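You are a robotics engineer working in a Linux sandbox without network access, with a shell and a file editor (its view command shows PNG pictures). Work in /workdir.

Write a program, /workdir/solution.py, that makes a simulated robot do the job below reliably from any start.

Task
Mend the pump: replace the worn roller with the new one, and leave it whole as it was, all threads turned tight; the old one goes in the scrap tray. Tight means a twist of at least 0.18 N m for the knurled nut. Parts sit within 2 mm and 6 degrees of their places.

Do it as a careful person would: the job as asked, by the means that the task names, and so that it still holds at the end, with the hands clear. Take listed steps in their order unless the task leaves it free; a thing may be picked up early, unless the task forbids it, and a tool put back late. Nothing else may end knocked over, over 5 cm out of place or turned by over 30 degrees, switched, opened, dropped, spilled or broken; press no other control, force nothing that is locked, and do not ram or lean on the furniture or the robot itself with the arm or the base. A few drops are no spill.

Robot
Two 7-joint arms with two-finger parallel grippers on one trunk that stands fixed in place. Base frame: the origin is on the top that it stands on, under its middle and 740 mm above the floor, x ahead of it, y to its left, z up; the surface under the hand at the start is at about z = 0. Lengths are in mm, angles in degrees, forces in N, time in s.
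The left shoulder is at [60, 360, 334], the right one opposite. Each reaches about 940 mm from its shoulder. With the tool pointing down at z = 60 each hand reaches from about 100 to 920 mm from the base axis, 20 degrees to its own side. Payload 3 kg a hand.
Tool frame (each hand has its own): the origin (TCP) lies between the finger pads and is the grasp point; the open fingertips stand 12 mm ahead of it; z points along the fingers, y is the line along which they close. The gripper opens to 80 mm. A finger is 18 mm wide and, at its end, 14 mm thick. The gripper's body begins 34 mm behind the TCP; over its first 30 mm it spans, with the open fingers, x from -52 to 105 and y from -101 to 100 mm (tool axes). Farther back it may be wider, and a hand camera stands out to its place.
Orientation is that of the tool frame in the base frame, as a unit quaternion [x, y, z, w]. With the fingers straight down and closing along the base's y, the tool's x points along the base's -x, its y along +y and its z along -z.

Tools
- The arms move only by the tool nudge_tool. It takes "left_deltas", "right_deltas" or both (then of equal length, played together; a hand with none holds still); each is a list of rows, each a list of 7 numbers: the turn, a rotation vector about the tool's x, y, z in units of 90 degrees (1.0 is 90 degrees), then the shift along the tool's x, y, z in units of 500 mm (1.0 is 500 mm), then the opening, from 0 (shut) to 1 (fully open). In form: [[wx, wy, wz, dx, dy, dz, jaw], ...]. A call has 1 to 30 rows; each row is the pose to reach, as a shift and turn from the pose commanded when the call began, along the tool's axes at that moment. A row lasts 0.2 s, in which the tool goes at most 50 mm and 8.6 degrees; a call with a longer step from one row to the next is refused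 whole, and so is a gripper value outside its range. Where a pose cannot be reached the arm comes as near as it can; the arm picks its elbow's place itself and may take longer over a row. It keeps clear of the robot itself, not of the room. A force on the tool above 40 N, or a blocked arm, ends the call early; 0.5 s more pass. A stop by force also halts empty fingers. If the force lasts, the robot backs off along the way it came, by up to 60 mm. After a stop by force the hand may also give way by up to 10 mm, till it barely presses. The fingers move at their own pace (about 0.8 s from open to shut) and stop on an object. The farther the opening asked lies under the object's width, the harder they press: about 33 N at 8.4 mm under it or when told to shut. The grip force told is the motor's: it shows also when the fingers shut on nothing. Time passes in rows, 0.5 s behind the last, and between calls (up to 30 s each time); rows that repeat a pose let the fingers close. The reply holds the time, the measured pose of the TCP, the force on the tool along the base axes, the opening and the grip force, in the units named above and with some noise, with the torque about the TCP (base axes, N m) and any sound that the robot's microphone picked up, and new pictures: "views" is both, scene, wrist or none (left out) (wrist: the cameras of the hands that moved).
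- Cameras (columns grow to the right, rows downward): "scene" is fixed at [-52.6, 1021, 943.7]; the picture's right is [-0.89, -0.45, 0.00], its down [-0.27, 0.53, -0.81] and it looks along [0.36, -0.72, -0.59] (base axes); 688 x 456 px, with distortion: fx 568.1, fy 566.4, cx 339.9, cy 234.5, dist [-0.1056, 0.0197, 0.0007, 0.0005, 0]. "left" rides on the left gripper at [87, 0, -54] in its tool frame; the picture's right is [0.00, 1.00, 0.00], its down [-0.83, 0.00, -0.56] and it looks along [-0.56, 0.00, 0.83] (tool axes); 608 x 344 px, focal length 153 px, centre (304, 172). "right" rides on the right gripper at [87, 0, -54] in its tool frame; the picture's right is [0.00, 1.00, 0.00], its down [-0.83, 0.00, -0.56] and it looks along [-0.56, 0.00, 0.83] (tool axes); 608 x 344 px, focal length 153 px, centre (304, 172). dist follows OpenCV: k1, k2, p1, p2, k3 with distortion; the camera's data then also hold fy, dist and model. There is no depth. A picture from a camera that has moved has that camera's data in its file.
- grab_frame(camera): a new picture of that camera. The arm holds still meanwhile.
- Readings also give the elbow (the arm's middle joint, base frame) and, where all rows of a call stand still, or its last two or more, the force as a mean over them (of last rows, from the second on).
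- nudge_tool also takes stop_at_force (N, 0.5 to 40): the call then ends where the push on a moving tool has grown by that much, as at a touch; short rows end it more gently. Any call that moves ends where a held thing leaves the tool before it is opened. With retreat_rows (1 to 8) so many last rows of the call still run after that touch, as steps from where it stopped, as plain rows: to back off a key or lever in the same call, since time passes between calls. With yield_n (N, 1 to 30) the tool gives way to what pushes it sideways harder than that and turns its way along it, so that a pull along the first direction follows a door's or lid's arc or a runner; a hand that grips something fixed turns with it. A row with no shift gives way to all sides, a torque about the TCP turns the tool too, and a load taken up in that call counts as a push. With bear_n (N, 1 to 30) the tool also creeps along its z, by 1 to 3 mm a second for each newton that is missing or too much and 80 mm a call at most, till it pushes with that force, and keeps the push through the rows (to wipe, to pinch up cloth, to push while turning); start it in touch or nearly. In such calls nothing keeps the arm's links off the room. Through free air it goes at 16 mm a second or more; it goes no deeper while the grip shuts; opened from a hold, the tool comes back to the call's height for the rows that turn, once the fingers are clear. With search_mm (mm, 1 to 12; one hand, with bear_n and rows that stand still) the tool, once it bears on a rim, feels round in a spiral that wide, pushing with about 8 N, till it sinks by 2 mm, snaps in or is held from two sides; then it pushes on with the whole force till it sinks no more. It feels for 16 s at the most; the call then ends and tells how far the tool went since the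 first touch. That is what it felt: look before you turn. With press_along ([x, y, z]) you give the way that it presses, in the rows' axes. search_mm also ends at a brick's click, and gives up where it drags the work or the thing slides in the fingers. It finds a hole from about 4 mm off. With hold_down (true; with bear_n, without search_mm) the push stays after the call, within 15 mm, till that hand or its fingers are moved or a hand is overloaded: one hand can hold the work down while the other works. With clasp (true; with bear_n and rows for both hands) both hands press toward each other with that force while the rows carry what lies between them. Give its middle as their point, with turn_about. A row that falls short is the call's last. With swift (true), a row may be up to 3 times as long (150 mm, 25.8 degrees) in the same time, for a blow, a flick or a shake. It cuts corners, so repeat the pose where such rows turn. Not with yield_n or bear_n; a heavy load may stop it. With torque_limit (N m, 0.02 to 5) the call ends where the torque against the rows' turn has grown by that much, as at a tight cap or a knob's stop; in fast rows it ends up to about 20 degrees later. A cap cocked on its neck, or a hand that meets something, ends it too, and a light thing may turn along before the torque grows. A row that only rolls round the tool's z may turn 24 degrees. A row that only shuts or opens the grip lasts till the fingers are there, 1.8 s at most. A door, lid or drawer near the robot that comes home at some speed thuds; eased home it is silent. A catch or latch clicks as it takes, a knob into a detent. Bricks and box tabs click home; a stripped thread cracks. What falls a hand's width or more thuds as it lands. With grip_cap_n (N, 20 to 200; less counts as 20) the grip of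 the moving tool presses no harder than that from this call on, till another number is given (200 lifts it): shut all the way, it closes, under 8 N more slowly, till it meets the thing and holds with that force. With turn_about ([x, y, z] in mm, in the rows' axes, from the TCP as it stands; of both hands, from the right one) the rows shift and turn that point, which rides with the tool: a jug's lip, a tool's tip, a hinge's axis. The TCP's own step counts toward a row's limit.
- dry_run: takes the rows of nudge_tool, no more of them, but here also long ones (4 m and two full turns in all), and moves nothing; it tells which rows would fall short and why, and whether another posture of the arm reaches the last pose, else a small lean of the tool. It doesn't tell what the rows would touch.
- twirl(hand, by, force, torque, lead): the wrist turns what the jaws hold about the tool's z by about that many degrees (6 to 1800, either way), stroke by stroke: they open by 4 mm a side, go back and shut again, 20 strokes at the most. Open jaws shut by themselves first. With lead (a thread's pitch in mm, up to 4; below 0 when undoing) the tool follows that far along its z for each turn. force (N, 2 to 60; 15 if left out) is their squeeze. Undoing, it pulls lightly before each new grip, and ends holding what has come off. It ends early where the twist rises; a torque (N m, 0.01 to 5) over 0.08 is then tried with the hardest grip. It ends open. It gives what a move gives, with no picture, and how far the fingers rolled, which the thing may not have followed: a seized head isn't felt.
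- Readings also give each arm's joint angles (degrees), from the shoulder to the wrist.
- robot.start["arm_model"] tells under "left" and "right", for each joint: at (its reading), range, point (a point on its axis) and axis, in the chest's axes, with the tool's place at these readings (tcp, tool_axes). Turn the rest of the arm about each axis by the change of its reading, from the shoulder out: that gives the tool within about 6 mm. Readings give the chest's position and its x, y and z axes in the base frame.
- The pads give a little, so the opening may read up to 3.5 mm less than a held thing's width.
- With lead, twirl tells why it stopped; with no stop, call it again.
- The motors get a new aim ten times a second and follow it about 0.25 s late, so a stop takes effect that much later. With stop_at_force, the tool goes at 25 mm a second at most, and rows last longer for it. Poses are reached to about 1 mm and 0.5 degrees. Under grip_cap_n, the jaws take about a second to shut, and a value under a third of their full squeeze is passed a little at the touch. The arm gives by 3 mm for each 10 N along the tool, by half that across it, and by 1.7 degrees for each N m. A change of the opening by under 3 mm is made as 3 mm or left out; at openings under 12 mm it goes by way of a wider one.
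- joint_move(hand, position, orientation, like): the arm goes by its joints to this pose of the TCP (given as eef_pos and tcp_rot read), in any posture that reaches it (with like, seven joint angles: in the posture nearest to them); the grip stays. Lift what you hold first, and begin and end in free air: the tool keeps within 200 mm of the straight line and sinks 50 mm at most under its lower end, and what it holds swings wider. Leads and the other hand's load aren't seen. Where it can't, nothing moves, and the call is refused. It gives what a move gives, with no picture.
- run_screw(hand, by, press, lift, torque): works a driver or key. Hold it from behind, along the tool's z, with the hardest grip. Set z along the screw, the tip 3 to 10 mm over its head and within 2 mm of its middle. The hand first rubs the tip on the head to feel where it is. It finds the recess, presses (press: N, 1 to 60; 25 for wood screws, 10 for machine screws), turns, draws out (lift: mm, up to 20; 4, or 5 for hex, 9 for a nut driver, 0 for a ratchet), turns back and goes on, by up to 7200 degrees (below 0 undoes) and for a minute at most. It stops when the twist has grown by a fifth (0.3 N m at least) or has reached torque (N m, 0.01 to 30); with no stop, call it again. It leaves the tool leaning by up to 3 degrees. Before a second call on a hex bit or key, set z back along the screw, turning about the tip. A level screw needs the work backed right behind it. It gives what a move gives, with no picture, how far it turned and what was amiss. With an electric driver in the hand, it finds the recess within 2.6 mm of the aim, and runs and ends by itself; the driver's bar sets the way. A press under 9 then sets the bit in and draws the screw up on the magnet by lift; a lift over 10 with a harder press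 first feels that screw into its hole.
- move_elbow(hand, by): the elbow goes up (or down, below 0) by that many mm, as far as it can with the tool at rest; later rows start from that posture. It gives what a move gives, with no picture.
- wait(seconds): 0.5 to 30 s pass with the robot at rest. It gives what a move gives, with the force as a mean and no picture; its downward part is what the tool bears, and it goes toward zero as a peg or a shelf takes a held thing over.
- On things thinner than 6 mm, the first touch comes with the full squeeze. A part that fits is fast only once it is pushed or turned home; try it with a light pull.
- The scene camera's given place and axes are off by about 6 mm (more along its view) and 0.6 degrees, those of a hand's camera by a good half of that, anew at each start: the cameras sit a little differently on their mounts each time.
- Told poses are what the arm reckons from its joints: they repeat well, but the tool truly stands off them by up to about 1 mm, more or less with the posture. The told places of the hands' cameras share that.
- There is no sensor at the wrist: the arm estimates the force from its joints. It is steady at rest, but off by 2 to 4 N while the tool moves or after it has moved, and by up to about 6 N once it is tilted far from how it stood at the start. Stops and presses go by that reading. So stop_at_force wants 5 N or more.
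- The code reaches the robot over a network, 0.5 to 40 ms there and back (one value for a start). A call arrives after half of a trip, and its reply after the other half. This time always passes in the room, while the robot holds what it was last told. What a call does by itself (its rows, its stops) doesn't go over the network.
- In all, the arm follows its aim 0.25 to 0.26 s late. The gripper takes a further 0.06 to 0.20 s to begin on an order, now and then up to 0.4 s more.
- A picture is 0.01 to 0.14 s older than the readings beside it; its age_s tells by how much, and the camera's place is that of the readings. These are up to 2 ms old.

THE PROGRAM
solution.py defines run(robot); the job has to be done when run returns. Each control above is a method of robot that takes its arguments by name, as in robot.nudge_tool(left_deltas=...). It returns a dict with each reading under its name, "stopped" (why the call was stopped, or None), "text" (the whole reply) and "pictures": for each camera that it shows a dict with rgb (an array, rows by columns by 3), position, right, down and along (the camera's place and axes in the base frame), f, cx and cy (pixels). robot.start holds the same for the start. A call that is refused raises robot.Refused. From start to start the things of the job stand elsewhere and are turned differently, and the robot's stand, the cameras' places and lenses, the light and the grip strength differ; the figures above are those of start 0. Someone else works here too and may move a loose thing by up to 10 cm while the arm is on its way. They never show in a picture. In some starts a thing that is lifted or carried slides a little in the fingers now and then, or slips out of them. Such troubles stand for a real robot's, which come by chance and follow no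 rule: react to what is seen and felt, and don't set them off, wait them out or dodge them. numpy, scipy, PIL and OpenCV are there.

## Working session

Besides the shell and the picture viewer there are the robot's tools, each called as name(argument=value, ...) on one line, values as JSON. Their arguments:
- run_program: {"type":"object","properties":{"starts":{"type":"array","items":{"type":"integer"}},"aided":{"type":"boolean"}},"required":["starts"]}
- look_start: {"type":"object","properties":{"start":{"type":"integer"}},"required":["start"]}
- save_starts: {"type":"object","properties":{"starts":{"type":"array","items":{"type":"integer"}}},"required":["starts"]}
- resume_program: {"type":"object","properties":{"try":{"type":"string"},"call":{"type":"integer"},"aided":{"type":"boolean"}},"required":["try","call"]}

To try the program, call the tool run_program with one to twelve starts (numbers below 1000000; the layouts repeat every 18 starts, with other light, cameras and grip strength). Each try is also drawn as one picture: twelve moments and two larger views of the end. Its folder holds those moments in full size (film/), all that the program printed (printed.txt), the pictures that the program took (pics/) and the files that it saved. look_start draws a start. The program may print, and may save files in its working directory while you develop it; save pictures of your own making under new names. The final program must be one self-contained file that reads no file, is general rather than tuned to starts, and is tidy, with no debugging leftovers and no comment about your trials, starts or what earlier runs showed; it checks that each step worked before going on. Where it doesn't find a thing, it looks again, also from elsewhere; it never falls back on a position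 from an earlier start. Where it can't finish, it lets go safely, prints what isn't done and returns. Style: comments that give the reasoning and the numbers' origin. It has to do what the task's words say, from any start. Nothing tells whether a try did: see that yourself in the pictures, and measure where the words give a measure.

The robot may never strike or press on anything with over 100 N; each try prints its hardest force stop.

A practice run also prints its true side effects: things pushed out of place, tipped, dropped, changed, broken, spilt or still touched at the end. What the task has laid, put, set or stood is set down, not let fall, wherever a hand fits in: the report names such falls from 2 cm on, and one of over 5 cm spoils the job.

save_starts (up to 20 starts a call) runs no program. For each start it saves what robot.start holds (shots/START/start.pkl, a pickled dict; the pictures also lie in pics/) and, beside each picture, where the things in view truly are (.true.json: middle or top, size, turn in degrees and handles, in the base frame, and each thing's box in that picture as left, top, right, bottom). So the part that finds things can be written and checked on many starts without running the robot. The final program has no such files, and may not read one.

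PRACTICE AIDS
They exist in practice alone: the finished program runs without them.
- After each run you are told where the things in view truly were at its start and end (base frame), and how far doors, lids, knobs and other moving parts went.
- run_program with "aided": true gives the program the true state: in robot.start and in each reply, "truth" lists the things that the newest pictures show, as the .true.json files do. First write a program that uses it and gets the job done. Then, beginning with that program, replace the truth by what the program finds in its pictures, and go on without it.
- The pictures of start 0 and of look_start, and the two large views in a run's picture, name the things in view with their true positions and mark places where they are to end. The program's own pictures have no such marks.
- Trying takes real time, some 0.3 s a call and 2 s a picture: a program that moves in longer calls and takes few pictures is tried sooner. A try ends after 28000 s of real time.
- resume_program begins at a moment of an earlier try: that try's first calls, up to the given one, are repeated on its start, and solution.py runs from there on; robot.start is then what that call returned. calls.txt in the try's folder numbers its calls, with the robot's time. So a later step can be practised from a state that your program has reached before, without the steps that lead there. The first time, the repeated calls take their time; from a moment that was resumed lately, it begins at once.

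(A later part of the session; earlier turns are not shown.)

```bash
cd /workdir; ls; ls runs | tail -20; grep -E "PARK|JM|refused" runs/012_start9/log.txt | cut -c1-260; tail -15 runs/012_start9/log.txt | cut -c1-600
```

```text
__pycache__
build.sh
dev
pics
runs
shots
solution.py
src
start0
tab.py
009_start2
009_start5
009_start7
009_start8
010_start9
011_start18
011_start20
011_start21
011_start22
011_start23
011_start25
011_start27
011_start28
011_start31
011_start32
011_start33
011_start34
012_start23
012_start25
012_start9
 15   21.9  JM like [-62. -28.   0. 133.   0.  74. -45.] got [-60. -28.  -1. 133.  -1.  74. -44.]
 16   25.5  JM like [ 78.  -9.   0. 142.   0.  47.  58.] got [ 74.  -9.   4. 142.   1.  47.  57.]
 16   25.5  PARK 62 420 dir -70 [180, 195, 240]
 17   27.1  JM like [ 68.   7.   0. 123.   0.  50.  23.] got [ 68.   7.  -0. 123.   0.  50.  23.]
 17   27.1  PARK 62 420 dir -45 [195, 225, 260]
 18   28.9  JM like [67. 32.  0. 86.  0. 63. -8.] got [64. 32.  3. 86. -2. 63. -7.]
 18   28.9  PARK 62 420 dir -15 [195, 225, 260]
 19   30.4  JM like [-90. -29.   0. 134.   0.  74. -45.] got [-87. -29.  -3. 134.  -1.  74. -44.]
 20   32.7  JM like [ 78.  -9.   0. 142.   0.  47.  58.] got [ 72.  -9.   6. 142.   1.  47.  57.]
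 20   32.7  PARK 90 420 dir -70 [180, 180, 195]
 21   34.2  JM like [ 68.   7.   0. 123.   0.  50.  23.] got [ 66.   7.   2. 123.  -0.  50.  23.]
 21   34.2  PARK 90 420 dir -45 [180, 195, 240]
 22   36.1  JM like [67. 32.  0. 86.  0. 63. -8.] got [65. 32.  2. 85. -1. 63. -8.]
 22   36.1  PARK 90 420 dir -15 [210, 240, 260]
 23   38.7  JM like [-90. -10.   0.  70.   0. 121. -45.] got [-84. -10.  -5.  70.  -1. 121. -44.]
 24   41.0  JM like [ 78.  -9.   0. 142.   0.  47.  58.] got [ 73.  -9.   4. 142.   1.  47.  57.]
 24   41.0  PARK 90 720 dir -70 [180, 165, 195]
 25   42.7  JM like [ 68.   7.   0. 123.   0.  50.  23.] got [ 68.   6.   0. 123.  -0.  50.  23.]
 25   42.7  PARK 90 720 dir -45 [180, 195, 225]
 26   44.5  JM like [67. 32.  0. 86.  0. 63. -8.] got [65. 32.  2. 86. -1. 63. -8.]
 26   44.5  PARK 90 720 dir -15 [195, 225, 260]
 27   46.2  JM like [-120.  -10.    0.   70.    0.  121.  -45.] got [-115.  -10.   -4.   70.   -1.  121.  -44.]
 28   48.5  JM like [ 78.  -9.   0. 142.   0.  47.  58.] got [ 74.  -9.   4. 142.   1.  46.  57.]
 28   48.5  PARK 120 720 dir -70 [180, 180, 180]
 29   50.1  JM like [ 68.   7.   0. 123.   0.  50.  23.] got [ 68.   7.  -0. 123.  -0.  50.  23.]
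 29   50.1  PARK 120 720 dir -45 [180, 165, 195]
 30   51.9  JM like [67. 32.  0. 86.  0. 63. -8.] got [64. 32.  4. 86. -2. 63. -7.]
 30   51.9  PARK 120 720 dir -15 [180, 195, 225]
 31   54.8  JM like [-45. -10.   0.  70.   0. 121. -45.] got [-46. -10.   1.  69.   0. 121. -45.]
 32   57.1  JM like [ 78.  -9.   0. 142.   0.  47.  58.] got [ 72.  -9.   6. 142.   1.  47.  57.]
 32   57.1  PARK 45 720 dir -70 [195, 210, 260]
 33   58.7  JM like [ 68.   7.   0. 123.   0.  50.  23.] got [ 66.   7.   2. 123.  -0.  51.  23.]
 33   58.7  PARK 45 720 dir -45 [195, 225, 260]
 34   60.5  JM like [67. 32.  0. 86.  0. 63. -8.] got [64. 32.  3. 85. -2. 63. -8.]
 34   60.5  PARK 45 720 dir -15 [195, 195, 240]
 30   51.9  PARK 120 720 dir -15 [180, 195, 225]
 31   54.8  . joint l 0  [343.  642.2 720.1] y0.1 t0.4 F [-1.2  0.3 -0.4] Tz -0.10 g 80.0/0 q [  1  69   0 -45] 
 31   54.8  JM like [-45. -10.   0.  70.   0. 121. -45.] got [-46. -10.   1.  69.   0. 121. -45.]
 32   57.1  . joint r 0  [158.7  87.3 250.2] y20.0 t0.1 F [ 0.5 -0.5  0.1] Tz 0.07 g 80.0/0 q [  6 142   1  57] 
 32   57.1  JM like [ 78.  -9.   0. 142.   0.  47.  58.] got [ 72.  -9.   6. 142.   1.  47.  57.]
 32   57.1  PARK 45 720 dir -70 [195, 210, 260]
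 33   58.7  . joint r 0  [265.4 155.2 250.7] y45.0 t0.3 F [-0.2 -0.8 -0.1] Tz -0.18 g 80.0/0 q [  2 123   0  23] 
 33   58.7  JM like [ 68.   7.   0. 123.   0.  50.  23.] got [ 66.   7.   2. 123.  -0.  51.  23.]
 33   58.7  PARK 45 720 dir -45 [195, 225, 260]
 34   60.5  . joint r 0  [340.4 285.1 249.9] y74.9 t0.3 F [-0.2 -0.7 -0.9] Tz 0.02 g 80.0/0 q [ 3 85 -2 -8] 
 34   60.5  JM like [67. 32.  0. 86.  0. 63. -8.] got [64. 32.  3. 85. -2. 63. -8.]
 34   60.5  PARK 45 720 dir -15 [195, 195, 240]
 34   60.5  {'stopped': None, 'text': 'every row is in reach', 'every row is in reach': '', 'truth': [{'name': 'media pump', 'centre': [157.0, -69.0, 65.0], 'size': [200.0, 140.0, 129.0], 'yaw': -105.0, 'tilt': 0, 'foot_top_z': [0.0, 129.0]}, {'name': 'roller', 'centre': [163.0, -93.0, 89.0], 'size': [21.0, 21.0, 26.0], 'yaw': -105.0, 'tilt': 0, 'foot_top_z': [76.0, 102.0]}, {'name': 'roller', 'centre': [174.0, -52.0, 89.0], 'size': [21.0, 21.0, 26.0], 'yaw': -105.0, 'tilt': 0, 'foot_top_z': [76.0, 102.0]}, {'name': 'roller', 'centre': [403.0, 99.0, 13.0], 'size': [21.0, 21.0, 26.0], 'yaw': 16
 34   60.5  {'stopped': None, 'text': 'right hand would fall short: row 2 (row 2: the arm would meet the other arm; short by 134.0 mm and 0.0 degrees; no clear posture reaches the last pose from here)', 'right hand would fall short': 'row 2 (row 2: the arm would meet the other arm; short by 134.0 mm and 0.0 degrees; no clear posture reaches the last pose from here)', 'truth': [{'name': 'media pump', 'centre': [157.0, -69.0, 65.0], 'size': [200.0, 140.0, 129.0], 'yaw': -105.0, 'tilt': 0, 'foot_top_z': [0.0, 129.0]}, {'name': 'roller', 'centre': [163.0, -93.0, 89.0], 'size': [21.0, 21.0, 26.0], 
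 34   60.5  END cpu 4
```

```bash
cd /workdir; wc -l src/*.py dev/*.py; cat build.sh
```

```text
   91 src/10_geometry.py
  139 src/20_shapes.py
  187 src/30_vision.py
  130 src/40_models.py
  183 src/50_scene.py
  133 src/60_arm.py
  389 src/70_job.py
   58 dev/base.py
   36 dev/dims.py
   56 dev/dims2.py
   88 dev/hooks.py
   19 dev/mont.py
   31 dev/util.py
 1540 total
#!/bin/bash
# build.sh [dev [run_dir call]]
cd /workdir; cat src/*.py > solution.py
if [ "$1" = dev ]; then cat dev/hooks.py >> solution.py; fi
if [ -n "$2" ]; then echo "_RESUME = ('/workdir/runs/$2/record.pkl', $3)" >> solution.py; fi
python3 -m py_compile solution.py && wc -l solution.py
```

```bash
cd /workdir; cat src/10_geometry.py src/20_shapes.py src/30_vision.py
```

```text
import copy

import cv2
import numpy as np
from scipy.spatial.transform import Rotation


# ------------------------------------------------------------------ geometry

UP = np.array([0.0, 0.0, 1.0])


def turn(axis, degrees):
    return Rotation.from_euler(axis, degrees, degrees=True).as_matrix()


def wrap(degrees, period=360.0):
    return (degrees + period / 2) % period - period / 2


def unit(v):
    return v / (np.linalg.norm(v, axis=-1, keepdims=True) + 1e-12)


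def heading(v):
    return float(np.degrees(np.arctan2(v[1], v[0])))


def flat_distance(a, b):
    return float(np.hypot(a[0] - b[0], a[1] - b[1]))


def grid(x0, x1, y0, y1, step, z=0.0):
    """Points on a level plane, as an array of x by y by 3."""
    x, y = np.meshgrid(np.arange(x0, x1 + 0.1, step), np.arange(y0, y1 + 0.1, step), indexing="ij")
    return np.stack([x, y, np.full(x.shape, float(z))], -1)


class Pose:
    """A rigid placement. `a @ b` chains two, and calling one maps points."""

    def __init__(self, p=(0, 0, 0), R=None):
        self.p = np.array(p, float)
        self.R = np.eye(3) if R is None else np.array(R, float)

    @staticmethod
    def level(x, y, z=0.0, yaw=0.0):
        return Pose((x, y, z), turn("z", yaw))

    def __call__(self, points):
        return np.asarray(points, float) @ self.R.T + self.p

    def __matmul__(self, other):
        return Pose(self(other.p), self.R @ other.R)

    def inverse(self):
        return Pose(-self.R.T @ self.p, self.R.T)

    def nudged(self, step):
        """Shifted by step[:3] mm and turned by step[3:] degrees about its own origin."""
        spin = cv2.Rodrigues(np.radians(np.asarray(step[3:], float)))[0]
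        return Pose(self.p + step[:3], spin @ self.R)

    @property
    def yaw(self):
        return heading(self.R[:, 0])

    @property
    def tilt(self):
        return float(np.degrees(np.arccos(np.clip(self.R[2, 2], -1, 1))))


def hand_pose(point, yaw, pitch=0.0):
    """The tool pointing down. At yaw 0 its camera is on the robot's side; pitch 34 aims that straight down."""
    return Pose(point, turn("z", yaw) @ np.diag([-1.0, 1.0, -1.0]) @ turn("y", pitch))


def hand_yaw(tool):
    return heading(tool.R[:, 1]) - 90


def raised(pose, by):
    return Pose(pose.p + by * UP, pose.R)


def at_height(pose, z):
    return raised(pose, z - pose.p[2])


def angle_between(a, b):
    return float(np.degrees(Rotation.from_matrix(a.R.T @ b.R).magnitude()))


# -------------------------------------------------------------------- shapes

# Colour directions in which the inside of an outline exceeds its outside.
# Differences of channels ignore shading; ANY takes every kind of step.
DARK = (-0.58, -0.58, -0.58)
RED = (1.0, -0.6, -0.4)
YELLOW = (0.8, 0.5, -1.3)
BLUE = (-1.3, -0.1, 0.9)
ANY = (0.0, 0.0, 0.0)


def ring(corners, radius, spacing):
    """Points and outward normals round a convex polygon grown by a radius."""
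    corners = np.array(corners, float).reshape(-1, 2)
    if len(corners) == 1:
        count = max(12, int(2 * np.pi * radius / spacing))
        angles = (np.arange(count) + 0.5) * 2 * np.pi / count
        normals = np.c_[np.cos(angles), np.sin(angles)]
        return corners + radius * normals, normals
    points, normals = [], []
    for i, here in enumerate(corners):
        after = corners[(i + 1) % len(corners)]
        begin = np.radians(heading(here - corners[i - 1]) - 90)
        sweep = np.radians((heading(after - here) - heading(here - corners[i - 1])) % 360)
        count = max(2, int(sweep * radius / spacing))
        for a in begin + sweep * (np.arange(count) + 0.5) / count:
            normals.append([np.cos(a), np.sin(a)])
            points.append(here + radius * np.array(normals[-1]))
        side = np.array([np.cos(begin + sweep), np.sin(begin + sweep)])
        count = max(1, int(np.linalg.norm(after - here) / spacing))
        for t in (np.arange(count) + 0.5) / count:
            normals.append(side)
            points.append(here + t * (after - here) + radius * side)
    return np.array(points), np.array(normals)


def lifted(xy, z):
    return np.c_[xy, np.full(len(xy), float(z))]


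def samples(points, along, out, colour):
    """Edge samples, a row each: place, tangent, outward direction, colour step."""
    points = np.asarray(points, float).reshape(-1, 3)
    return np.hstack([points] + [np.broadcast_to(v, points.shape) for v in (along, out, colour)])


class Prism:
    """A convex solid: a rounded polygon drawn out along z. Without a colour it only hides."""

    def __init__(self, corners, radius, z0, z1, colour=None, spacing=2.0, foot=True, crease=False):
        self.xy, self.normals = ring(corners, radius, spacing)
        self.z0, self.z1, self.colour = z0, z1, colour
        self.spacing, self.foot, self.crease = spacing, foot, crease
        _, keep = np.unique(np.round(np.arctan2(*self.normals.T[::-1]) / 0.2), return_index=True)
        sides = np.c_[self.normals[keep], np.zeros(len(keep)), (self.xy * self.normals).sum(1)[keep]]
        self.planes = np.vstack([sides, [0, 0, 1, z1], [0, 0, -1, -z0]])

    def edges(self, eye):
        """The outline seen from eye: where a face turned to it meets one turned away."""
        if self.colour is None:
            return []
        facing = ((eye[:2] - self.xy) * self.normals).sum(1)
        front = facing > 0
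        out = lifted(self.normals, 0)
        along = np.cross(UP, out)
        rows = []
        for z, sign in ((self.z1, 1), (self.z0, -1))[:2 if self.foot else 1]:
            seen = sign * (eye[2] - z) > 0
            rim = front != seen
            rows.append(samples(lifted(self.xy[rim], z), along[rim], out[rim] + sign * UP, self.colour))
            if seen and self.crease:
                rows.append(samples(lifted(self.xy[front], z), along[front], out[front], ANY))
        count = max(1, int((self.z1 - self.z0) / self.spacing))
        heights = self.z0 + (self.z1 - self.z0) * (np.arange(count) + 0.5) / count
        for i in np.flatnonzero(front != np.roll(front, 1)):
            t = facing[i] / (facing[i] - facing[i - 1])
            xy = self.xy[i] + t * (self.xy[i - 1] - self.xy[i])
            rows.append(samples(np.c_[np.tile(xy, (count, 1)), heights], UP, out[i], self.colour))
        return rows

    def rim(self):
        return lifted(self.xy, self.z1)

    def hides(self, points, eye, grow):
        """Whether the solid, grown by some mm, lies between each point and the eye."""
        room = self.planes[:, 3] + grow - points @ self.planes[:, :3].T
        rate = (eye - points) @ self.planes[:, :3].T
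        t = room / np.where(np.abs(rate) < 1e-9, 1e-9, rate)
        enter = np.where(rate < 0, t, 0).max(1)
        leave = np.where(rate >= 0, t, 1).min(1)
        return np.maximum(enter, 0.004) < leave


def cylinder(x, y, radius, z0, z1, colour=None, **options):
    return Prism([(x, y)], radius, z0, z1, colour, **options)


def box(x0, x1, y0, y1, z0, z1, radius=0.5, colour=None, **options):
    x0, x1, y0, y1 = x0 + radius, x1 - radius, y0 + radius, y1 - radius
    return Prism([(x0, y0), (x1, y0), (x1, y1), (x0, y1)], radius, z0, z1, colour, **options)


class Mark:
    """A circle, or an arc of one, on a face that looks up (side 1) or down (side -1)."""

    planes = None

    def __init__(self, x, y, radius, z, colour, side=1, arc=(0, 360), spacing=1.5, inward=False):
        xy, normals = ring([(x, y)], radius, spacing)
        keep = (np.degrees(np.arctan2(normals[:, 1], normals[:, 0])) - arc[0]) % 360 <= arc[1] - arc[0]
        out = lifted(normals[keep], 0)
        self.rows = samples(lifted(xy[keep], z), np.cross(UP, out), -out if inward else out, colour)
        self.z, self.side = z, side

    def edges(self, eye):
        return [self.rows] if self.side * (eye[2] - self.z) > 5 else []

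    def rim(self):
        return self.rows[:, :3]


class Hose:
    """A round hose along a line of points: its two flanks as the eye sees them."""

    planes = None

    def __init__(self, line, radius, colour):
        line = np.array(line, float)
        self.points, self.along = (line[1:] + line[:-1]) / 2, unit(np.diff(line, axis=0))
        self.radius, self.colour = radius, colour

    def edges(self, eye):
        out = unit(np.cross(self.along, eye - self.points))
        return [samples(self.points + s * self.radius * out, self.along, s * out, self.colour) for s in (1, -1)]

    def rim(self):
        return self.points + self.radius * UP


# ------------------------------------------------------------------ pictures

class Mount:
    """How a hand camera truly sits (a small shift and turn of its told pose) and tints."""

    def __init__(self):
        self.error = np.zeros(6)
        self.known = False
        self.table_colour = None


def gripper_solids(gap):
    """The fingers and the gripper's body in the tool frame, as they block the camera's view."""
    solids = [box(-18, 18, -102, 102, -90, -36)]
    for side in (-1, 1):
        for x, near, far, z0, z1 in ((9, 0, 15, -10, 12), (10, 5, 21, -22, -8), (11, 6, 28, -36, -20)):
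            y0, y1 = sorted((side * (gap / 2 + near), side * (gap / 2 + far)))
            solids.append(box(-x, x, y0, y1, z0, z1))
    return solids


class View:
    """One hand-camera picture, with the poses of the camera and the tool."""

    def __init__(self, picture, mount, tool, gap):
        self.rgb = cv2.GaussianBlur(np.asarray(picture["rgb"], np.float32), (0, 0), 0.5)
        axes = np.array([picture["right"], picture["down"], picture["along"]], float).T
        self.told = Pose(picture["position"], Rotation.from_matrix(axes).as_matrix())
        self.f, self.centre = picture["f"], np.array([picture["cx"], picture["cy"]], float) - 0.5
        self.mount, self.tool, self.gripper = mount, tool, gripper_solids(gap)

    def camera(self, error=None):
        return self.told @ Pose().nudged(self.mount.error if error is None else error)

    def from_tool(self):
        """The same view with the tool frame as its world, for what the fingers hold."""
        view = copy.copy(self)
        view.told, view.tool = self.tool.inverse() @ self.told, Pose()
        return view

    def project(self, points, camera=None):
        camera = camera or self.camera()
        local = (np.asarray(points, float) - camera.p) @ camera.R
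        return self.centre + self.f * local[..., :2] / np.maximum(local[..., 2:], 1.0)

    def on_plane(self, pixels, z):
        """Where the rays through these pixels meet the level plane at height z."""
        camera = self.camera()
        slopes = (np.asarray(pixels, float) - self.centre) / self.f
        rays = np.concatenate([slopes, np.ones(slopes.shape[:-1] + (1,))], -1) @ camera.R.T
        return camera.p + rays * (z - camera.p[2]) / np.minimum(rays[..., 2:], -1e-3)

    def sees(self, points, things=(), margin=4):
        """Which points are in the picture and not behind the gripper or the (shape, pose) things."""
        points = np.asarray(points, float).reshape(-1, 3)
        camera, pixels = self.camera(), self.project(points)
        height, width = self.rgb.shape[:2]
        clear = ((points - camera.p) @ camera.R[:, 2] > 20) & (pixels >= margin).all(1)
        clear &= (pixels[:, 0] < width - margin) & (pixels[:, 1] < height - margin)
        slack = 0.8 if self.mount.known else 4.0
        for shape, pose, grow in [(self.gripper, self.tool, slack)] + [(s, p, -0.3) for s, p in things]:
            back = pose.inverse()
            local, eye = back(points), back(camera.p)
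            for solid in shape:
                if solid.planes is not None and clear.any():
                    clear[clear] = ~solid.hides(local[clear], eye, grow)
        return clear

    def colours(self, pixels):
        """The colours at these pixel places, interpolated."""
        pixels = np.asarray(pixels, np.float32)
        flat = pixels.reshape(-1, 2)
        padded = np.resize(flat, (len(flat) // 512 + 1, 512, 2))
        found = cv2.remap(self.rgb, padded, None, cv2.INTER_CUBIC, borderMode=cv2.BORDER_REPLICATE)
        return found.reshape(-1, 3)[:len(flat)].reshape(pixels.shape[:-1] + (3,))

    def tints(self):
        """Per pixel how much lighter, greener and warmer than the table it is, as logarithms.

        Ratios to the table's own colour are free of the camera's cast, and the last
        two also of shadows. The table fills most of the work area in a camera's first view.
        """
        if self.mount.table_colour is None:
            spots = grid(100, 450, -350, 450, 10).reshape(-1, 3)
            colours = np.log(self.colours(self.project(spots[self.sees(spots)])).clip(0) + 4)
            self.mount.table_colour = np.median(colours - colours[:, 1:2], 0) + np.median(colours[:, 1])
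        r, g, b = np.moveaxis(np.log(cv2.GaussianBlur(self.rgb, (0, 0), 1.0) + 4) - self.mount.table_colour, 2, 0)
        return (r + g + b) / 3, g - (r + b) / 2, r - b

    def open_pixels(self, things, z):
        """A mask of the pixels that show the plane at height z past the gripper and the things."""
        height, width = self.rgb.shape[:2]
        pixels = np.stack(np.meshgrid(np.arange(1, width, 3), np.arange(1, height, 3)), -1)
        points = self.on_plane(pixels, z)
        clear = self.sees(points, things).reshape(points.shape[:2]) & (np.abs(points[..., :2]) < 900).all(2)
        return cv2.resize(clear.astype(np.uint8), (width, height), interpolation=cv2.INTER_NEAREST) > 0


# -------------------------------------------------------------- edge fitting

def outline(view, shape, pose, others=()):
    """The edge samples of a shape that this view shows, in the shape's frame."""
    eye = pose.inverse()(view.camera().p)
    rows = np.vstack([np.zeros((0, 12))] + [r for solid in shape for r in solid.edges(eye)])
    return rows[view.sees(pose(rows[:, :3]), [(shape, pose), *others])]


def edge_profiles(view, rows, pose, reach):
    """The colour step across each sample, at half-pixel offsets up to `reach` either way."""
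    pixels = view.project(pose(rows[:, :3]))
    along = unit(view.project(pose(rows[:, :3] + 0.1 * rows[:, 3:6])) - pixels)
    normals = along[:, ::-1] * (1, -1)
    outward = view.project(pose(rows[:, :3] + 0.1 * rows[:, 6:9])) - pixels
    normals *= np.where((normals * outward).sum(1) < 0, -1, 1)[:, None]
    offsets = np.arange(-2 * reach - 2, 2 * reach + 3) / 2
    places = pixels[:, None] + offsets[None, :, None] * normals[:, None]
    colour = sum(view.colours(places + k * along[:, None]) for k in (-0.8, 0, 0.8)) / 3
    steps = colour[:, :-4] - colour[:, 4:]
    grey = steps.mean(2, keepdims=True)
    size = np.sqrt(3 * grey[..., 0] ** 2 + 4 * ((steps - grey) ** 2).sum(2))
    signed = np.einsum("nkc,nc->nk", steps, rows[:, 9:])
    return pixels, normals, offsets[2:-2], np.where(rows[:, 9:].any(1)[:, None], signed, size)


def match_edges(view, rows, pose, reach):
    """For each sample the edge found next to it: pixel, normal and weight (0 for none)."""
    pixels, normals, offsets, steps = edge_profiles(view, rows, pose, reach)
    middle = steps[:, 1:-1]
    peaks = (middle >= steps[:, :-2]) & (middle > steps[:, 2:]) & (middle > 0)
    # A near edge beats a stronger one at the end of the search.
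    liking = np.sqrt(np.abs(middle)) * np.exp(-(offsets[1:-1] / reach) ** 2) * peaks
    index, k = np.arange(len(rows)), liking.argmax(1) + 1
    before, top, after = (steps[index, k + d] for d in (-1, 0, 1))
    shift = offsets[k] + 0.25 * (before - after) / np.minimum(before - 2 * top + after, -1e-6)
    # Steps under 6 grey levels are grain; from 30 on an edge counts fully.
    weight = np.clip((top - 6) / 24, 0, 1) * (liking.max(1) > 0)
    return pixels + np.clip(shift, -reach, reach)[:, None] * normals, normals, weight


LEVEL = (30, 30, 0, 0, 0, 20)        # a thing that stands level: x, y and yaw are open
ROUND = (30, 30, 0, 0, 0, 0)         # the same where its yaw does not show
MOUNT = (4, 4, 4, 0.4, 0.4, 0.4)     # a hand camera's mounting error, as the task gives it


def fit(views, shape, pose, spread=LEVEL, others=(), reaches=(5, 3, 2, 2), mount=None):
    """Moves a shape until its outline lies on the edges in the views.

    `spread` tells how far each of x, y, z and the three turns may be off (0 holds it).
    With `mount`, that camera's error is fitted too. Returns the pose and the share
    of the outline that was found within a pixel.
    """
    spread = np.array(spread, float)
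    free, start, step = spread > 0, pose, np.zeros(6)
    for reach in reaches:
        matches = []
        for view in views:
            rows = outline(view, shape, pose, others)
            if len(rows):
                matches.append((view, rows[:, :3], *match_edges(view, rows, pose, reach)))
        if sum((m[4] > 0).sum() for m in matches) < 8:
            return pose, 0.0

        def misses(x):
            step[free] = x[:free.sum()]
            trial, error = start.nudged(step), x[free.sum():] if mount else None
            return np.concatenate([((view.project(trial(points), view.camera(error)) - found) * normals).sum(1)
                                   for view, points, found, normals, _ in matches])

        # Gauss-Newton with Cauchy weights; neighbouring samples share their errors,
        # so each counts as good to about a pixel against the spreads.
        weights = np.concatenate([m[4] for m in matches])
        prior = 1 / np.r_[spread[free], MOUNT if mount else ()] ** 2
        x = np.r_[step[free], mount.error if mount else ()]
        miss = misses(x)
        slopes = np.array([(misses(x + 0.01 * e) - miss) / 0.01 for e in np.eye(len(x))]).reshape(-1, len(miss)).T
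        change = np.zeros(len(x))
        for scale in np.geomspace(reach, 0.2 * reach, 6):
            w = weights / (1 + ((miss + slopes @ change) / scale) ** 2)
            change = -np.linalg.solve(slopes.T @ (slopes * w[:, None]) + np.diag(prior),
                                      slopes.T @ (w * miss) + prior * x)
        miss = misses(x + change)
        pose = start.nudged(step)
        if mount:
            mount.error = (x + change)[free.sum():]
    return pose, float(np.mean((np.abs(miss) < 1.0) & (weights > 0.1)))
```

```bash
cd /workdir; cat src/40_models.py src/50_scene.py src/60_arm.py
```

```text
# -------------------------------------------------------- the pump and parts

# Sizes are the pump's own, measured on pictures of it. The pump's frame has its origin on
# the table under the rotor, x along the bridge, and the label and worn roller towards -y.
# A part's frame has its origin at the foot of its axis.
PINS = [24 * turn("z", angle)[:2, 0] for angle in (-90, 30, 150)]
STUD_X, STUD_TOP, PIN_TOP, DECK = 66.0, 129.0, 106.0, 64.5
TRAY_FLOOR = 4.0


def nut_shape(x=0.0, y=0.0, z=0.0):
    return [cylinder(x, y, 12.55, z + 6.2, z + 18, DARK), cylinder(x, y, 8, z, z + 6.2, DARK),
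            Mark(x, y, 3.1, z + 18, DARK)]


def bridge_shape(x=0.0, y=0.0, z=0.0):
    return [box(x - 77.9, x + 77.9, y - 14.9, y + 14.9, z, z + 8, 12.6, ANY, spacing=3),
            cylinder(x, y, 13.43, z + 8, z + 24, YELLOW), Mark(x, y, 8.32, z + 24, ANY),
            *(Mark(x + s * STUD_X, y, 3.4, z + 8, ANY, spacing=1.0) for s in (-1, 1))]


def plate_shape(x=0.0, y=0.0, z=0.0):
    holes = [(x + px, y + py) for px, py in PINS]
    return [Prism(holes, 7.5, z, z + 4.6, RED), cylinder(x, y, 7.75, z + 4.6, z + 24.4, RED),
            *(Mark(*hole, 3.0, z + 4.6, RED, inward=True, spacing=1.0) for hole in holes)]


def roller_shape(x=0.0, y=0.0, z=0.0, colour=ANY):
    return [cylinder(x, y, 10.5, z, z + 26, colour, spacing=1.5, crease=True),
            Mark(x, y, 3.3, z + 26, DARK, spacing=1.0), Mark(x, y, 3.3, z, DARK, side=-1, spacing=1.0)]


def worn_roller_shape(x=0.0, y=0.0, z=0.0):
    return [cylinder(x, y, 10.3, z, z + 26, RED, spacing=1.5)]


def pump_shape():
    """What stays on the pump: housing, rotor, track, hose, posts, studs, pins, two good rollers."""
    solids = [box(-100, 100, -70, 70, 4, DECK, 3, ANY, spacing=5, foot=False),
              cylinder(0, 0, 35.4, DECK, 76.15, ANY, spacing=3, foot=False),
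              Mark(0, 0, 49.9, 86.9, BLUE, arc=(3, 177), spacing=3),
              Mark(0, 0, 42.3, 86.9, BLUE, arc=(3, 177), spacing=3, inward=True),
              cylinder(*PINS[0], 2.83, 76, PIN_TOP, ANY, foot=False)]
    for side, pin in zip((1, -1), PINS[1:]):
        solids += [Hose([(side * 39.6, y, 83.1) for y in np.linspace(-45, 0, 16)], 3.7, YELLOW),
                   cylinder(side * STUD_X, 0, 6.9, DECK, 108.6, ANY, foot=False),
                   cylinder(side * STUD_X, 0, 2.92, 108.6, 127, ANY, foot=False),
                   cylinder(*pin, 10.5, 76, 102, ANY, foot=False, crease=True)]
    return solids


def tray_shape():
    return [box(-60, 60, -45, 45, 26, 30, 9, RED, spacing=4), box(-57, 57, -42, 42, 0, 26, 9, RED, spacing=4)]


# What each thing looks like next to the table, from the (light, green, warm) tints.
def is_table(light, green, warm):
    return (green > -0.016) & (green < 0.05) & (np.abs(warm) < 0.08)


def is_white(light, green, warm):
    return (green < -0.016) & (green > -0.1) & (np.abs(warm) < 0.15)


def is_black(light, green, warm):
    return (light < -0.6) & (green < -0.01) & (np.abs(warm) < 0.25)


def is_red(light, green, warm):
    return (green < -0.25) & (warm > 0.5)


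def is_brass(light, green, warm):
    return (green > 0.08) & (warm > 0.58)


def is_brown(light, green, warm):
    return (np.abs(green + 0.05) < 0.15) & (warm > 0.45)


def is_blue(light, green, warm):
    return warm < -0.25


# ------------------------------------------------------------------- finding

def patches(view, looks, area, z, things=(), alone=False):
    """Where patches of a colour lie on the plane at height z, if they cover about `area` mm².

    With `alone`, only those that have mostly table round them.
    """
    tints, shown = view.tints(), view.open_pixels(things, z)
    mask = cv2.morphologyEx((looks(*tints) & shown).astype(np.uint8), cv2.MORPH_CLOSE, np.ones((3, 3)))
    table = is_table(*tints)
    count, labels, stats, _ = cv2.connectedComponentsWithStats(mask)
    found = []
    for label in np.flatnonzero(stats[1:, cv2.CC_STAT_AREA] >= 10) + 1:
        patch = (labels == label).astype(np.uint8)
        hull = cv2.convexHull(view.on_plane(cv2.findNonZero(patch)[:, 0], z)[:, :2].astype(np.float32))
        # Half hidden it shows less; seen from the side or with its shadow, a few times more.
        if not 0.25 * area < cv2.contourArea(hull) < 5 * area:
            continue
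        border = (cv2.dilate(patch, np.ones((17, 17))) > cv2.dilate(patch, np.ones((5, 5)))) & shown
        if not alone or (table & border).sum() > 0.6 * border.sum():
            found.append(np.r_[cv2.minAreaRect(hull)[0], z])
    return found


def likeness(view, shape, pose, others):
    """A quick score of how much edge lies within three pixels of the shape's outline."""
    rows = outline(view, shape, pose, others)
    if len(rows) < 12:
        return 0.0
    _, _, offsets, steps = edge_profiles(view, rows, pose, 3)
    return float((np.clip(steps / 40, 0, 1) * np.exp(-(offsets / 4) ** 2)).max(1).mean())


def best_fit(view, shape, guesses, spread, others=(), tries=3):
    """Fits the shape from the likeliest of the guessed poses. Returns the best pose and its share."""
    ranked = sorted(guesses, key=lambda pose: -likeness(view, shape, pose, others))
    fits = [fit([view], shape, pose, spread, others, reaches=(7, 5, 3, 2, 2)) for pose in ranked[:tries]]
    return max(fits, key=lambda result: result[1], default=(None, 0.0))


def shown_share(view, shape, pose, others=()):
    """How much of a shape's outline this view shows."""
    eye = pose.inverse()(view.camera().p)
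    return len(outline(view, shape, pose, others)) / sum(len(r) for solid in shape for r in solid.edges(eye))


# ---------------------------------------------------------------- the things

class Thing:
    """Something on the table, and how it is recognised.

    `marks` lists its telltale patches: colour test, area in mm², and the patch's middle in the
    thing's frame. `period` is the turn after which it looks the same again (0: it is round).
    `trust` is the share of its outline that has to be found.
    """

    def __init__(self, name, shape, marks, period, trust):
        self.name, self.shape, self.marks, self.period, self.trust = name, shape, marks, period, trust
        self.solids = shape()
        self.pose = None

    def follow(self, view, others, spread):
        """Refits it where it was last seen. Tells whether it is still there."""
        pose, share = fit([view], self.solids, self.pose, spread, others)
        if share >= self.trust:
            self.pose = pose
        return share >= self.trust

    def search(self, view, others, spread, alone=False):
        """Looks for it all over a view. Tells whether it was found."""
        results = []
        for looks, area, mark in self.marks:
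            for point in patches(view, looks, area, mark[2], others, alone):
                turns = [turn("z", yaw) for yaw in range(0, self.period or 1, 8)]
                guesses = [Pose(point - R @ mark, R) for R in turns]
                results.append(best_fit(view, self.solids, guesses, spread, others))
        results = [r for r in results if r[1] >= self.trust and shown_share(view, self.solids, r[0], others) > 0.4]
        if results:
            pose = max(results, key=lambda result: result[1])[0]
            # Of the turns that look alike, keep the one nearest to how it stood.
            if self.period and self.pose is not None:
                spin = self.pose.yaw - pose.yaw
                pose = pose @ Pose.level(0, 0, 0, spin - wrap(spin, self.period))
            self.pose = pose
        return bool(results)


class Part(Thing):
    """A loose part of the pump.

    It is held `grip` mm over its foot, where it is `width` wide, and taken with the fingers
    `opening` apart. `half` is half its footprint, across and along the line of closing.
    Its foot belongs at `seat` on the pump, and is threaded onto its pins or studs at `entry`.
    """

    def __init__(self, name, shape, marks, period, trust, grip, width, opening, half, seat, entry):
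        super().__init__(name, shape, marks, period, trust)
        self.grip, self.width, self.opening, self.half = grip, width, opening, half
        self.seat, self.entry = Pose(seat), entry
        self.mounted = True
        self.held = None        # its pose in the tool frame while it is in the fingers

    @property
    def spread(self):
        return LEVEL if self.period else ROUND

    def grasp(self, yaw=90.0):
        """The tool's pose in the part's frame. At 90 the fingers close along the part's x."""
        return hand_pose((0, 0, self.grip), yaw)


def make_parts():
    nuts = [Part(f"knurled nut {i + 1}", nut_shape, [(is_black, 550, (0, 0, 12))], 0, 0.55,
                 grip=14, width=25, opening=42, half=(13, 13), seat=(x, 0, 117), entry=STUD_TOP)
            for i, x in enumerate((-STUD_X, STUD_X))]
    bridge = Part("bridge", bridge_shape, [(is_brass, 600, (0, 0, 18))], 180, 0.55,
                  grip=22, width=27.5, opening=45, half=(15, 78), seat=(0, 0, 109), entry=STUD_TOP)
    plate = Part("roller plate", plate_shape, [(is_red, 2000, (0, 0, 5))], 120, 0.55,
                 grip=22, width=15, opening=32, half=(32, 32), seat=(0, 0, 102), entry=PIN_TOP)
    # The rollers are held at their very top: any lower, the gripper's body would meet the studs.
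    roller = dict(grip=25, width=20.5, opening=35, half=(11, 11), seat=(*PINS[0], 76), entry=PIN_TOP)
    worn = Part("worn roller", worn_roller_shape, [(is_brown, 450, (0, 0, 15))], 0, 0.55, **roller)
    new = Part("new roller", roller_shape, [(is_white, 450, (0, 0, 18))], 0, 0.65, **roller)
    new.mounted = False
    return nuts, bridge, plate, worn, new


# The pump stands level, but the arm's own errors make it seem a little raised or tilted.
STANDING = (30, 30, 1.5, 0.3, 0.3, 20)
CELL = 10
FLOOR = grid(0, 700, -600, 600, CELL)


class Scene:
    """Where everything is, and which of the table is free."""

    def __init__(self):
        self.nuts, self.bridge, self.plate, self.worn, self.new = make_parts()
        self.parts = [*self.nuts, self.bridge, self.plate, self.worn, self.new]
        self.pump = Thing("pump", pump_shape, [(is_brass, 600, (0, 0, 128)), (is_blue, 2500, (0, 28, 85))], 360, 0.6)
        self.tray = Thing("scrap tray", tray_shape, [(is_red, 10800, (0, 0, 20))], 180, 0.6)
        self.free = np.zeros(FLOOR.shape[:2], bool)
        self.set_mounted(self.worn, True)

    def set_mounted(self, part, mounted):
        """Notes that a part has come off the pump or gone onto it."""
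        part.mounted = mounted
        self.pump.solids = pump_shape() + [s for p in self.parts if p.mounted for s in p.shape(*p.seat.p)]

    def standing(self):
        """The things that stand on the table by themselves, as far as they have been found."""
        loose = [part for part in self.parts if not part.mounted and part.held is None]
        return [thing for thing in (self.pump, self.tray, *loose) if thing.pose is not None]

    def others(self, view, but=None):
        """The (shape, pose) of all that may hide a thing in a view. The open tray hides next to nothing."""
        things = [(t.solids, t.pose) for t in self.standing() if t not in (but, self.tray)]
        return things + [(p.solids, view.tool @ p.held) for p in self.parts if p.held is not None and p is not but]

    def track(self, thing, view):
        """Finds a thing in a view: where it was, or else wherever it has been moved to."""
        others = self.others(view, thing)
        spread = STANDING if thing is self.pump else LEVEL if thing.period else ROUND
        if thing.pose is not None and thing.follow(view, others, spread):
            return True
        return thing.search(view, others, spread, alone=thing is self.new)

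    def update(self, view):
        """Keeps up with the two big things, as far as a view shows the place where they were."""
        seen = []
        for thing in (self.pump, self.tray):
            if thing.pose is None or shown_share(view, thing.solids, thing.pose, self.others(view, thing)) > 0.4:
                seen += [thing] if self.track(thing, view) else []
        return seen

    def table_in(self, view):
        """Which floor cells a view shows at all, and which of them as bare table."""
        points = FLOOR.reshape(-1, 3)
        shown = view.sees(points, self.others(view))
        table = cv2.medianBlur(is_table(*view.tints()).astype(np.uint8), 5)
        columns, rows = np.round(view.project(points[shown])).astype(int).T
        bare = np.zeros(len(points), bool)
        bare[shown] = table[rows, columns] > 0
        return shown.reshape(self.free.shape), bare.reshape(self.free.shape)

    def map_table(self, view):
        """Adds what a view from high up shows as table, or as taken by a known thing, to the free cells."""
        known = self.table_in(view)[1].astype(np.uint8)
        for thing in self.standing():
            outlines = [thing.pose(lifted(s.xy, 0)) for s in thing.solids if s.planes is not None]
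            cells = np.round((np.vstack(outlines) - FLOOR[0, 0])[:, 1::-1] / CELL).astype(np.int32)
            taken = cv2.fillConvexPoly(np.zeros_like(known), cv2.convexHull(cells), 1)
            known |= cv2.dilate(taken, np.ones((7, 7)))
        self.free |= cv2.morphologyEx(known, cv2.MORPH_OPEN, np.ones((3, 3))) > 0

    def obstacles(self, but=None):
        """Points on top of everything that the hand has to keep off."""
        points = []
        for thing in self.standing():
            if thing is not but:
                points += [thing.pose(solid.rim()) for solid in thing.solids]
        # What was never seen as table is taken to rise steeply, more so than the leaning leaflet does.
        taken = cv2.morphologyEx((~self.free).astype(np.uint8), cv2.MORPH_OPEN, np.ones((3, 3)))
        depth = CELL * cv2.distanceTransform(taken, cv2.DIST_L2, 3)
        edge = (depth > 0) & (depth < 130)
        points.append(np.c_[FLOOR[edge][:, :2], 2.0 * depth[edge]])
        # The camera post and the arms' pedestals.
        for x, y, radius in ((0, 0, 50), (60, 360, 105), (60, -360, 105)):
            points += [lifted(ring([(x, y)], radius, 10)[0], z) for z in (60, 200)]
        return np.vstack(points)


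def clearance(tool, opening, obstacles, load=None):
    """The least distance between the hand, come along its own z to this pose, and the obstacles.

    The hand is a few boxes (x0, x1, y0, y1, front) that reach back without end: fingertips,
    knuckles, body, cable, camera, wrist. Heights are known best, so room ahead counts threefold.
    """
    half = opening / 2
    boxes = [(-10, 10, -half - 15, half + 15, 12), (-11, 11, -half - 28, half + 28, -10), (-30, 30, -102, 102, -34),
             (-52, 0, -40, 40, -45), (0, 106, -20, 20, -38), (-90, 90, -90, 90, -105)]
    if load is not None:
        boxes.append((-load.half[0], load.half[0], -load.half[1], load.half[1], load.grip))
    near = obstacles[np.abs(obstacles[:, :2] - tool.p[:2]).max(1) < 240]
    x, y, z = tool.inverse()(near).T
    return min(np.max([x0 - x, x - x1, y0 - y, y - y1, 3 * (z - front)], 0).min(initial=99.0)
               for x0, x1, y0, y1, front in boxes)


# ---------------------------------------------------------------------- arms

class Trouble(Exception):
    """A step could not be done."""


class Slipped(Trouble):
    """The part in the fingers is gone."""


# With the tool pointing down, an arm works from 280 to 805 mm off its shoulder. The last joint
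# turns 164 degrees either way from its middle at -45; plans leave some of that unused.
NEAR, FAR = 280.0, 805.0
ROLL_MIDDLE, ROLL_RANGE = -45.0, 135.0
SQUEEZE = 50.0      # N; the parts are all metal or solid plastic


class Arm:
    """One arm: its latest readings, and moves to poses of the base frame."""

    def __init__(self, robot, side):
        self.robot, self.side = robot, side
        self.sign = 1 if side == "left" else -1
        self.shoulder = np.array([60.0, 360.0 * self.sign, 0.0])
        self.mount = Mount()
        self.load = None
        self.read(robot.start)
        self.opening = min(self.gap, 80.0)

    def read(self, reply):
        side = self.side
        self.pose = Pose(reply[f"{side}_eef_pos"], Rotation.from_quat(reply[f"{side}_tcp_rot"]).as_matrix())
        self.gap = reply[f"{side}_finger_gap"]
        self.joints = reply[f"{side}_joint angles"]

    def call(self, tool, **arguments):
        reply = getattr(self.robot, tool)(**arguments)
        self.read(reply)
        if self.load is not None and ("left the tool" in (reply["stopped"] or "") or not self.holds(self.load)):
            raise Slipped(f"the {self.load.name} slipped out of the fingers")
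        return reply

    def holds(self, part):
        # The pads give by up to 3.5 mm.
        return -4.5 < self.gap - part.width < 3

    def look(self):
        picture = self.robot.grab_frame(camera=self.side)["pictures"][self.side]
        return View(picture, self.mount, self.pose, self.gap)

    def polar(self, point):
        return heading(point - self.shoulder), flat_distance(point, self.shoulder)

    def margin(self, point):
        """How far inside the arm's reach a point lies."""
        radius = self.polar(point)[1]
        return min(radius - NEAR, FAR - radius)

    def within_reach(self, point, margin=30):
        azimuth, radius = self.polar(point)
        return self.shoulder + turn("z", azimuth) @ (np.clip(radius, NEAR + margin, FAR - margin), 0, point[2])

    def roll(self, tool):
        """How far from its middle the last joint would stand with the tool at this pose."""
        return wrap(self.sign * (hand_yaw(tool) - self.polar(tool.p)[0]) - ROLL_MIDDLE)

    def easy_yaw(self, point):
        return self.polar(point)[0] + self.sign * ROLL_MIDDLE

    def path(self, goal, step):
        """Poses up to the goal: round the shoulder, and turning the way that the last joint allows."""
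        start = self.pose
        (azimuth, radius), (last_azimuth, last_radius) = self.polar(start.p), self.polar(goal.p)
        swing, stretch, rise = last_azimuth - azimuth, last_radius - radius, goal.p[2] - start.p[2]
        spin = wrap(hand_yaw(goal) - hand_yaw(start))
        roll = self.joints[6] - ROLL_MIDDLE + self.sign * (spin - swing)
        spin += self.sign * (wrap(roll) - roll)
        lean = Rotation.from_matrix(start.R.T @ turn("z", -spin) @ goal.R).as_rotvec()
        length = np.linalg.norm([np.radians(swing) * max(radius, last_radius), stretch, rise])
        count = int(max(length / step, (abs(spin) + np.degrees(np.linalg.norm(lean))) / 8)) + 1
        return [Pose(self.shoulder + turn("z", azimuth + t * swing) @ (radius + t * stretch, 0, start.p[2] + t * rise),
                     turn("z", t * spin) @ start.R @ Rotation.from_rotvec(t * lean).as_matrix())
                for t in np.arange(1, count + 1) / count]

    def play(self, poses, **options):
        """Runs through the poses, from the measured one on. Tells whether a force stopped it."""
        base = self.pose
        for first in range(0, len(poses), 20):
            steps = [base.inverse() @ pose for pose in poses[first:first + 20]]
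            rows = [[*Rotation.from_matrix(s.R).as_rotvec(degrees=True) / 90, *s.p / 500, self.opening / 80]
                    for s in steps]
            rows = {f"{self.side}_deltas": np.array(rows).tolist()}
            reply = self.call("nudge_tool", views="none", **rows, **options)
            if reply["stopped"]:
                return True
            if "out of reach" in reply["text"]:
                break
            base = base @ steps[-1]
        return False

    def is_at(self, goal, mm, degrees):
        return np.linalg.norm(self.pose.p - goal.p) < mm and angle_between(self.pose, goal) < degrees

    def move(self, goal, step=45.0):
        """A move through free air."""
        for _ in range(3):
            if self.play(self.path(goal, step) + [goal]):
                raise Trouble(f"the {self.side} hand met something on its way")
            if self.is_at(goal, 6, 3):
                return
            self.lift_elbow()
        raise Trouble(f"the {self.side} arm does not reach {np.round(goal.p)}")

    def settle(self, goal):
        """Takes out the last millimetre by which the arm misses a pose."""
        for _ in range(3):
            if self.is_at(goal, 0.3, 0.3):
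                return
            self.play([goal, goal])

    def feel(self, goal, step=5.0, force=8.0):
        """A slow move that ends at a touch. Tells whether there was one."""
        return self.play(self.path(goal, step), stop_at_force=force)

    def lift_elbow(self):
        """Long turns of the wrist swing the elbow aside; this brings it back up."""
        self.call("move_elbow", hand=self.side, by=300)

    def set_fingers(self, opening):
        self.load, self.opening = None, opening
        self.play([self.pose] * 2, grip_cap_n=SQUEEZE)
```

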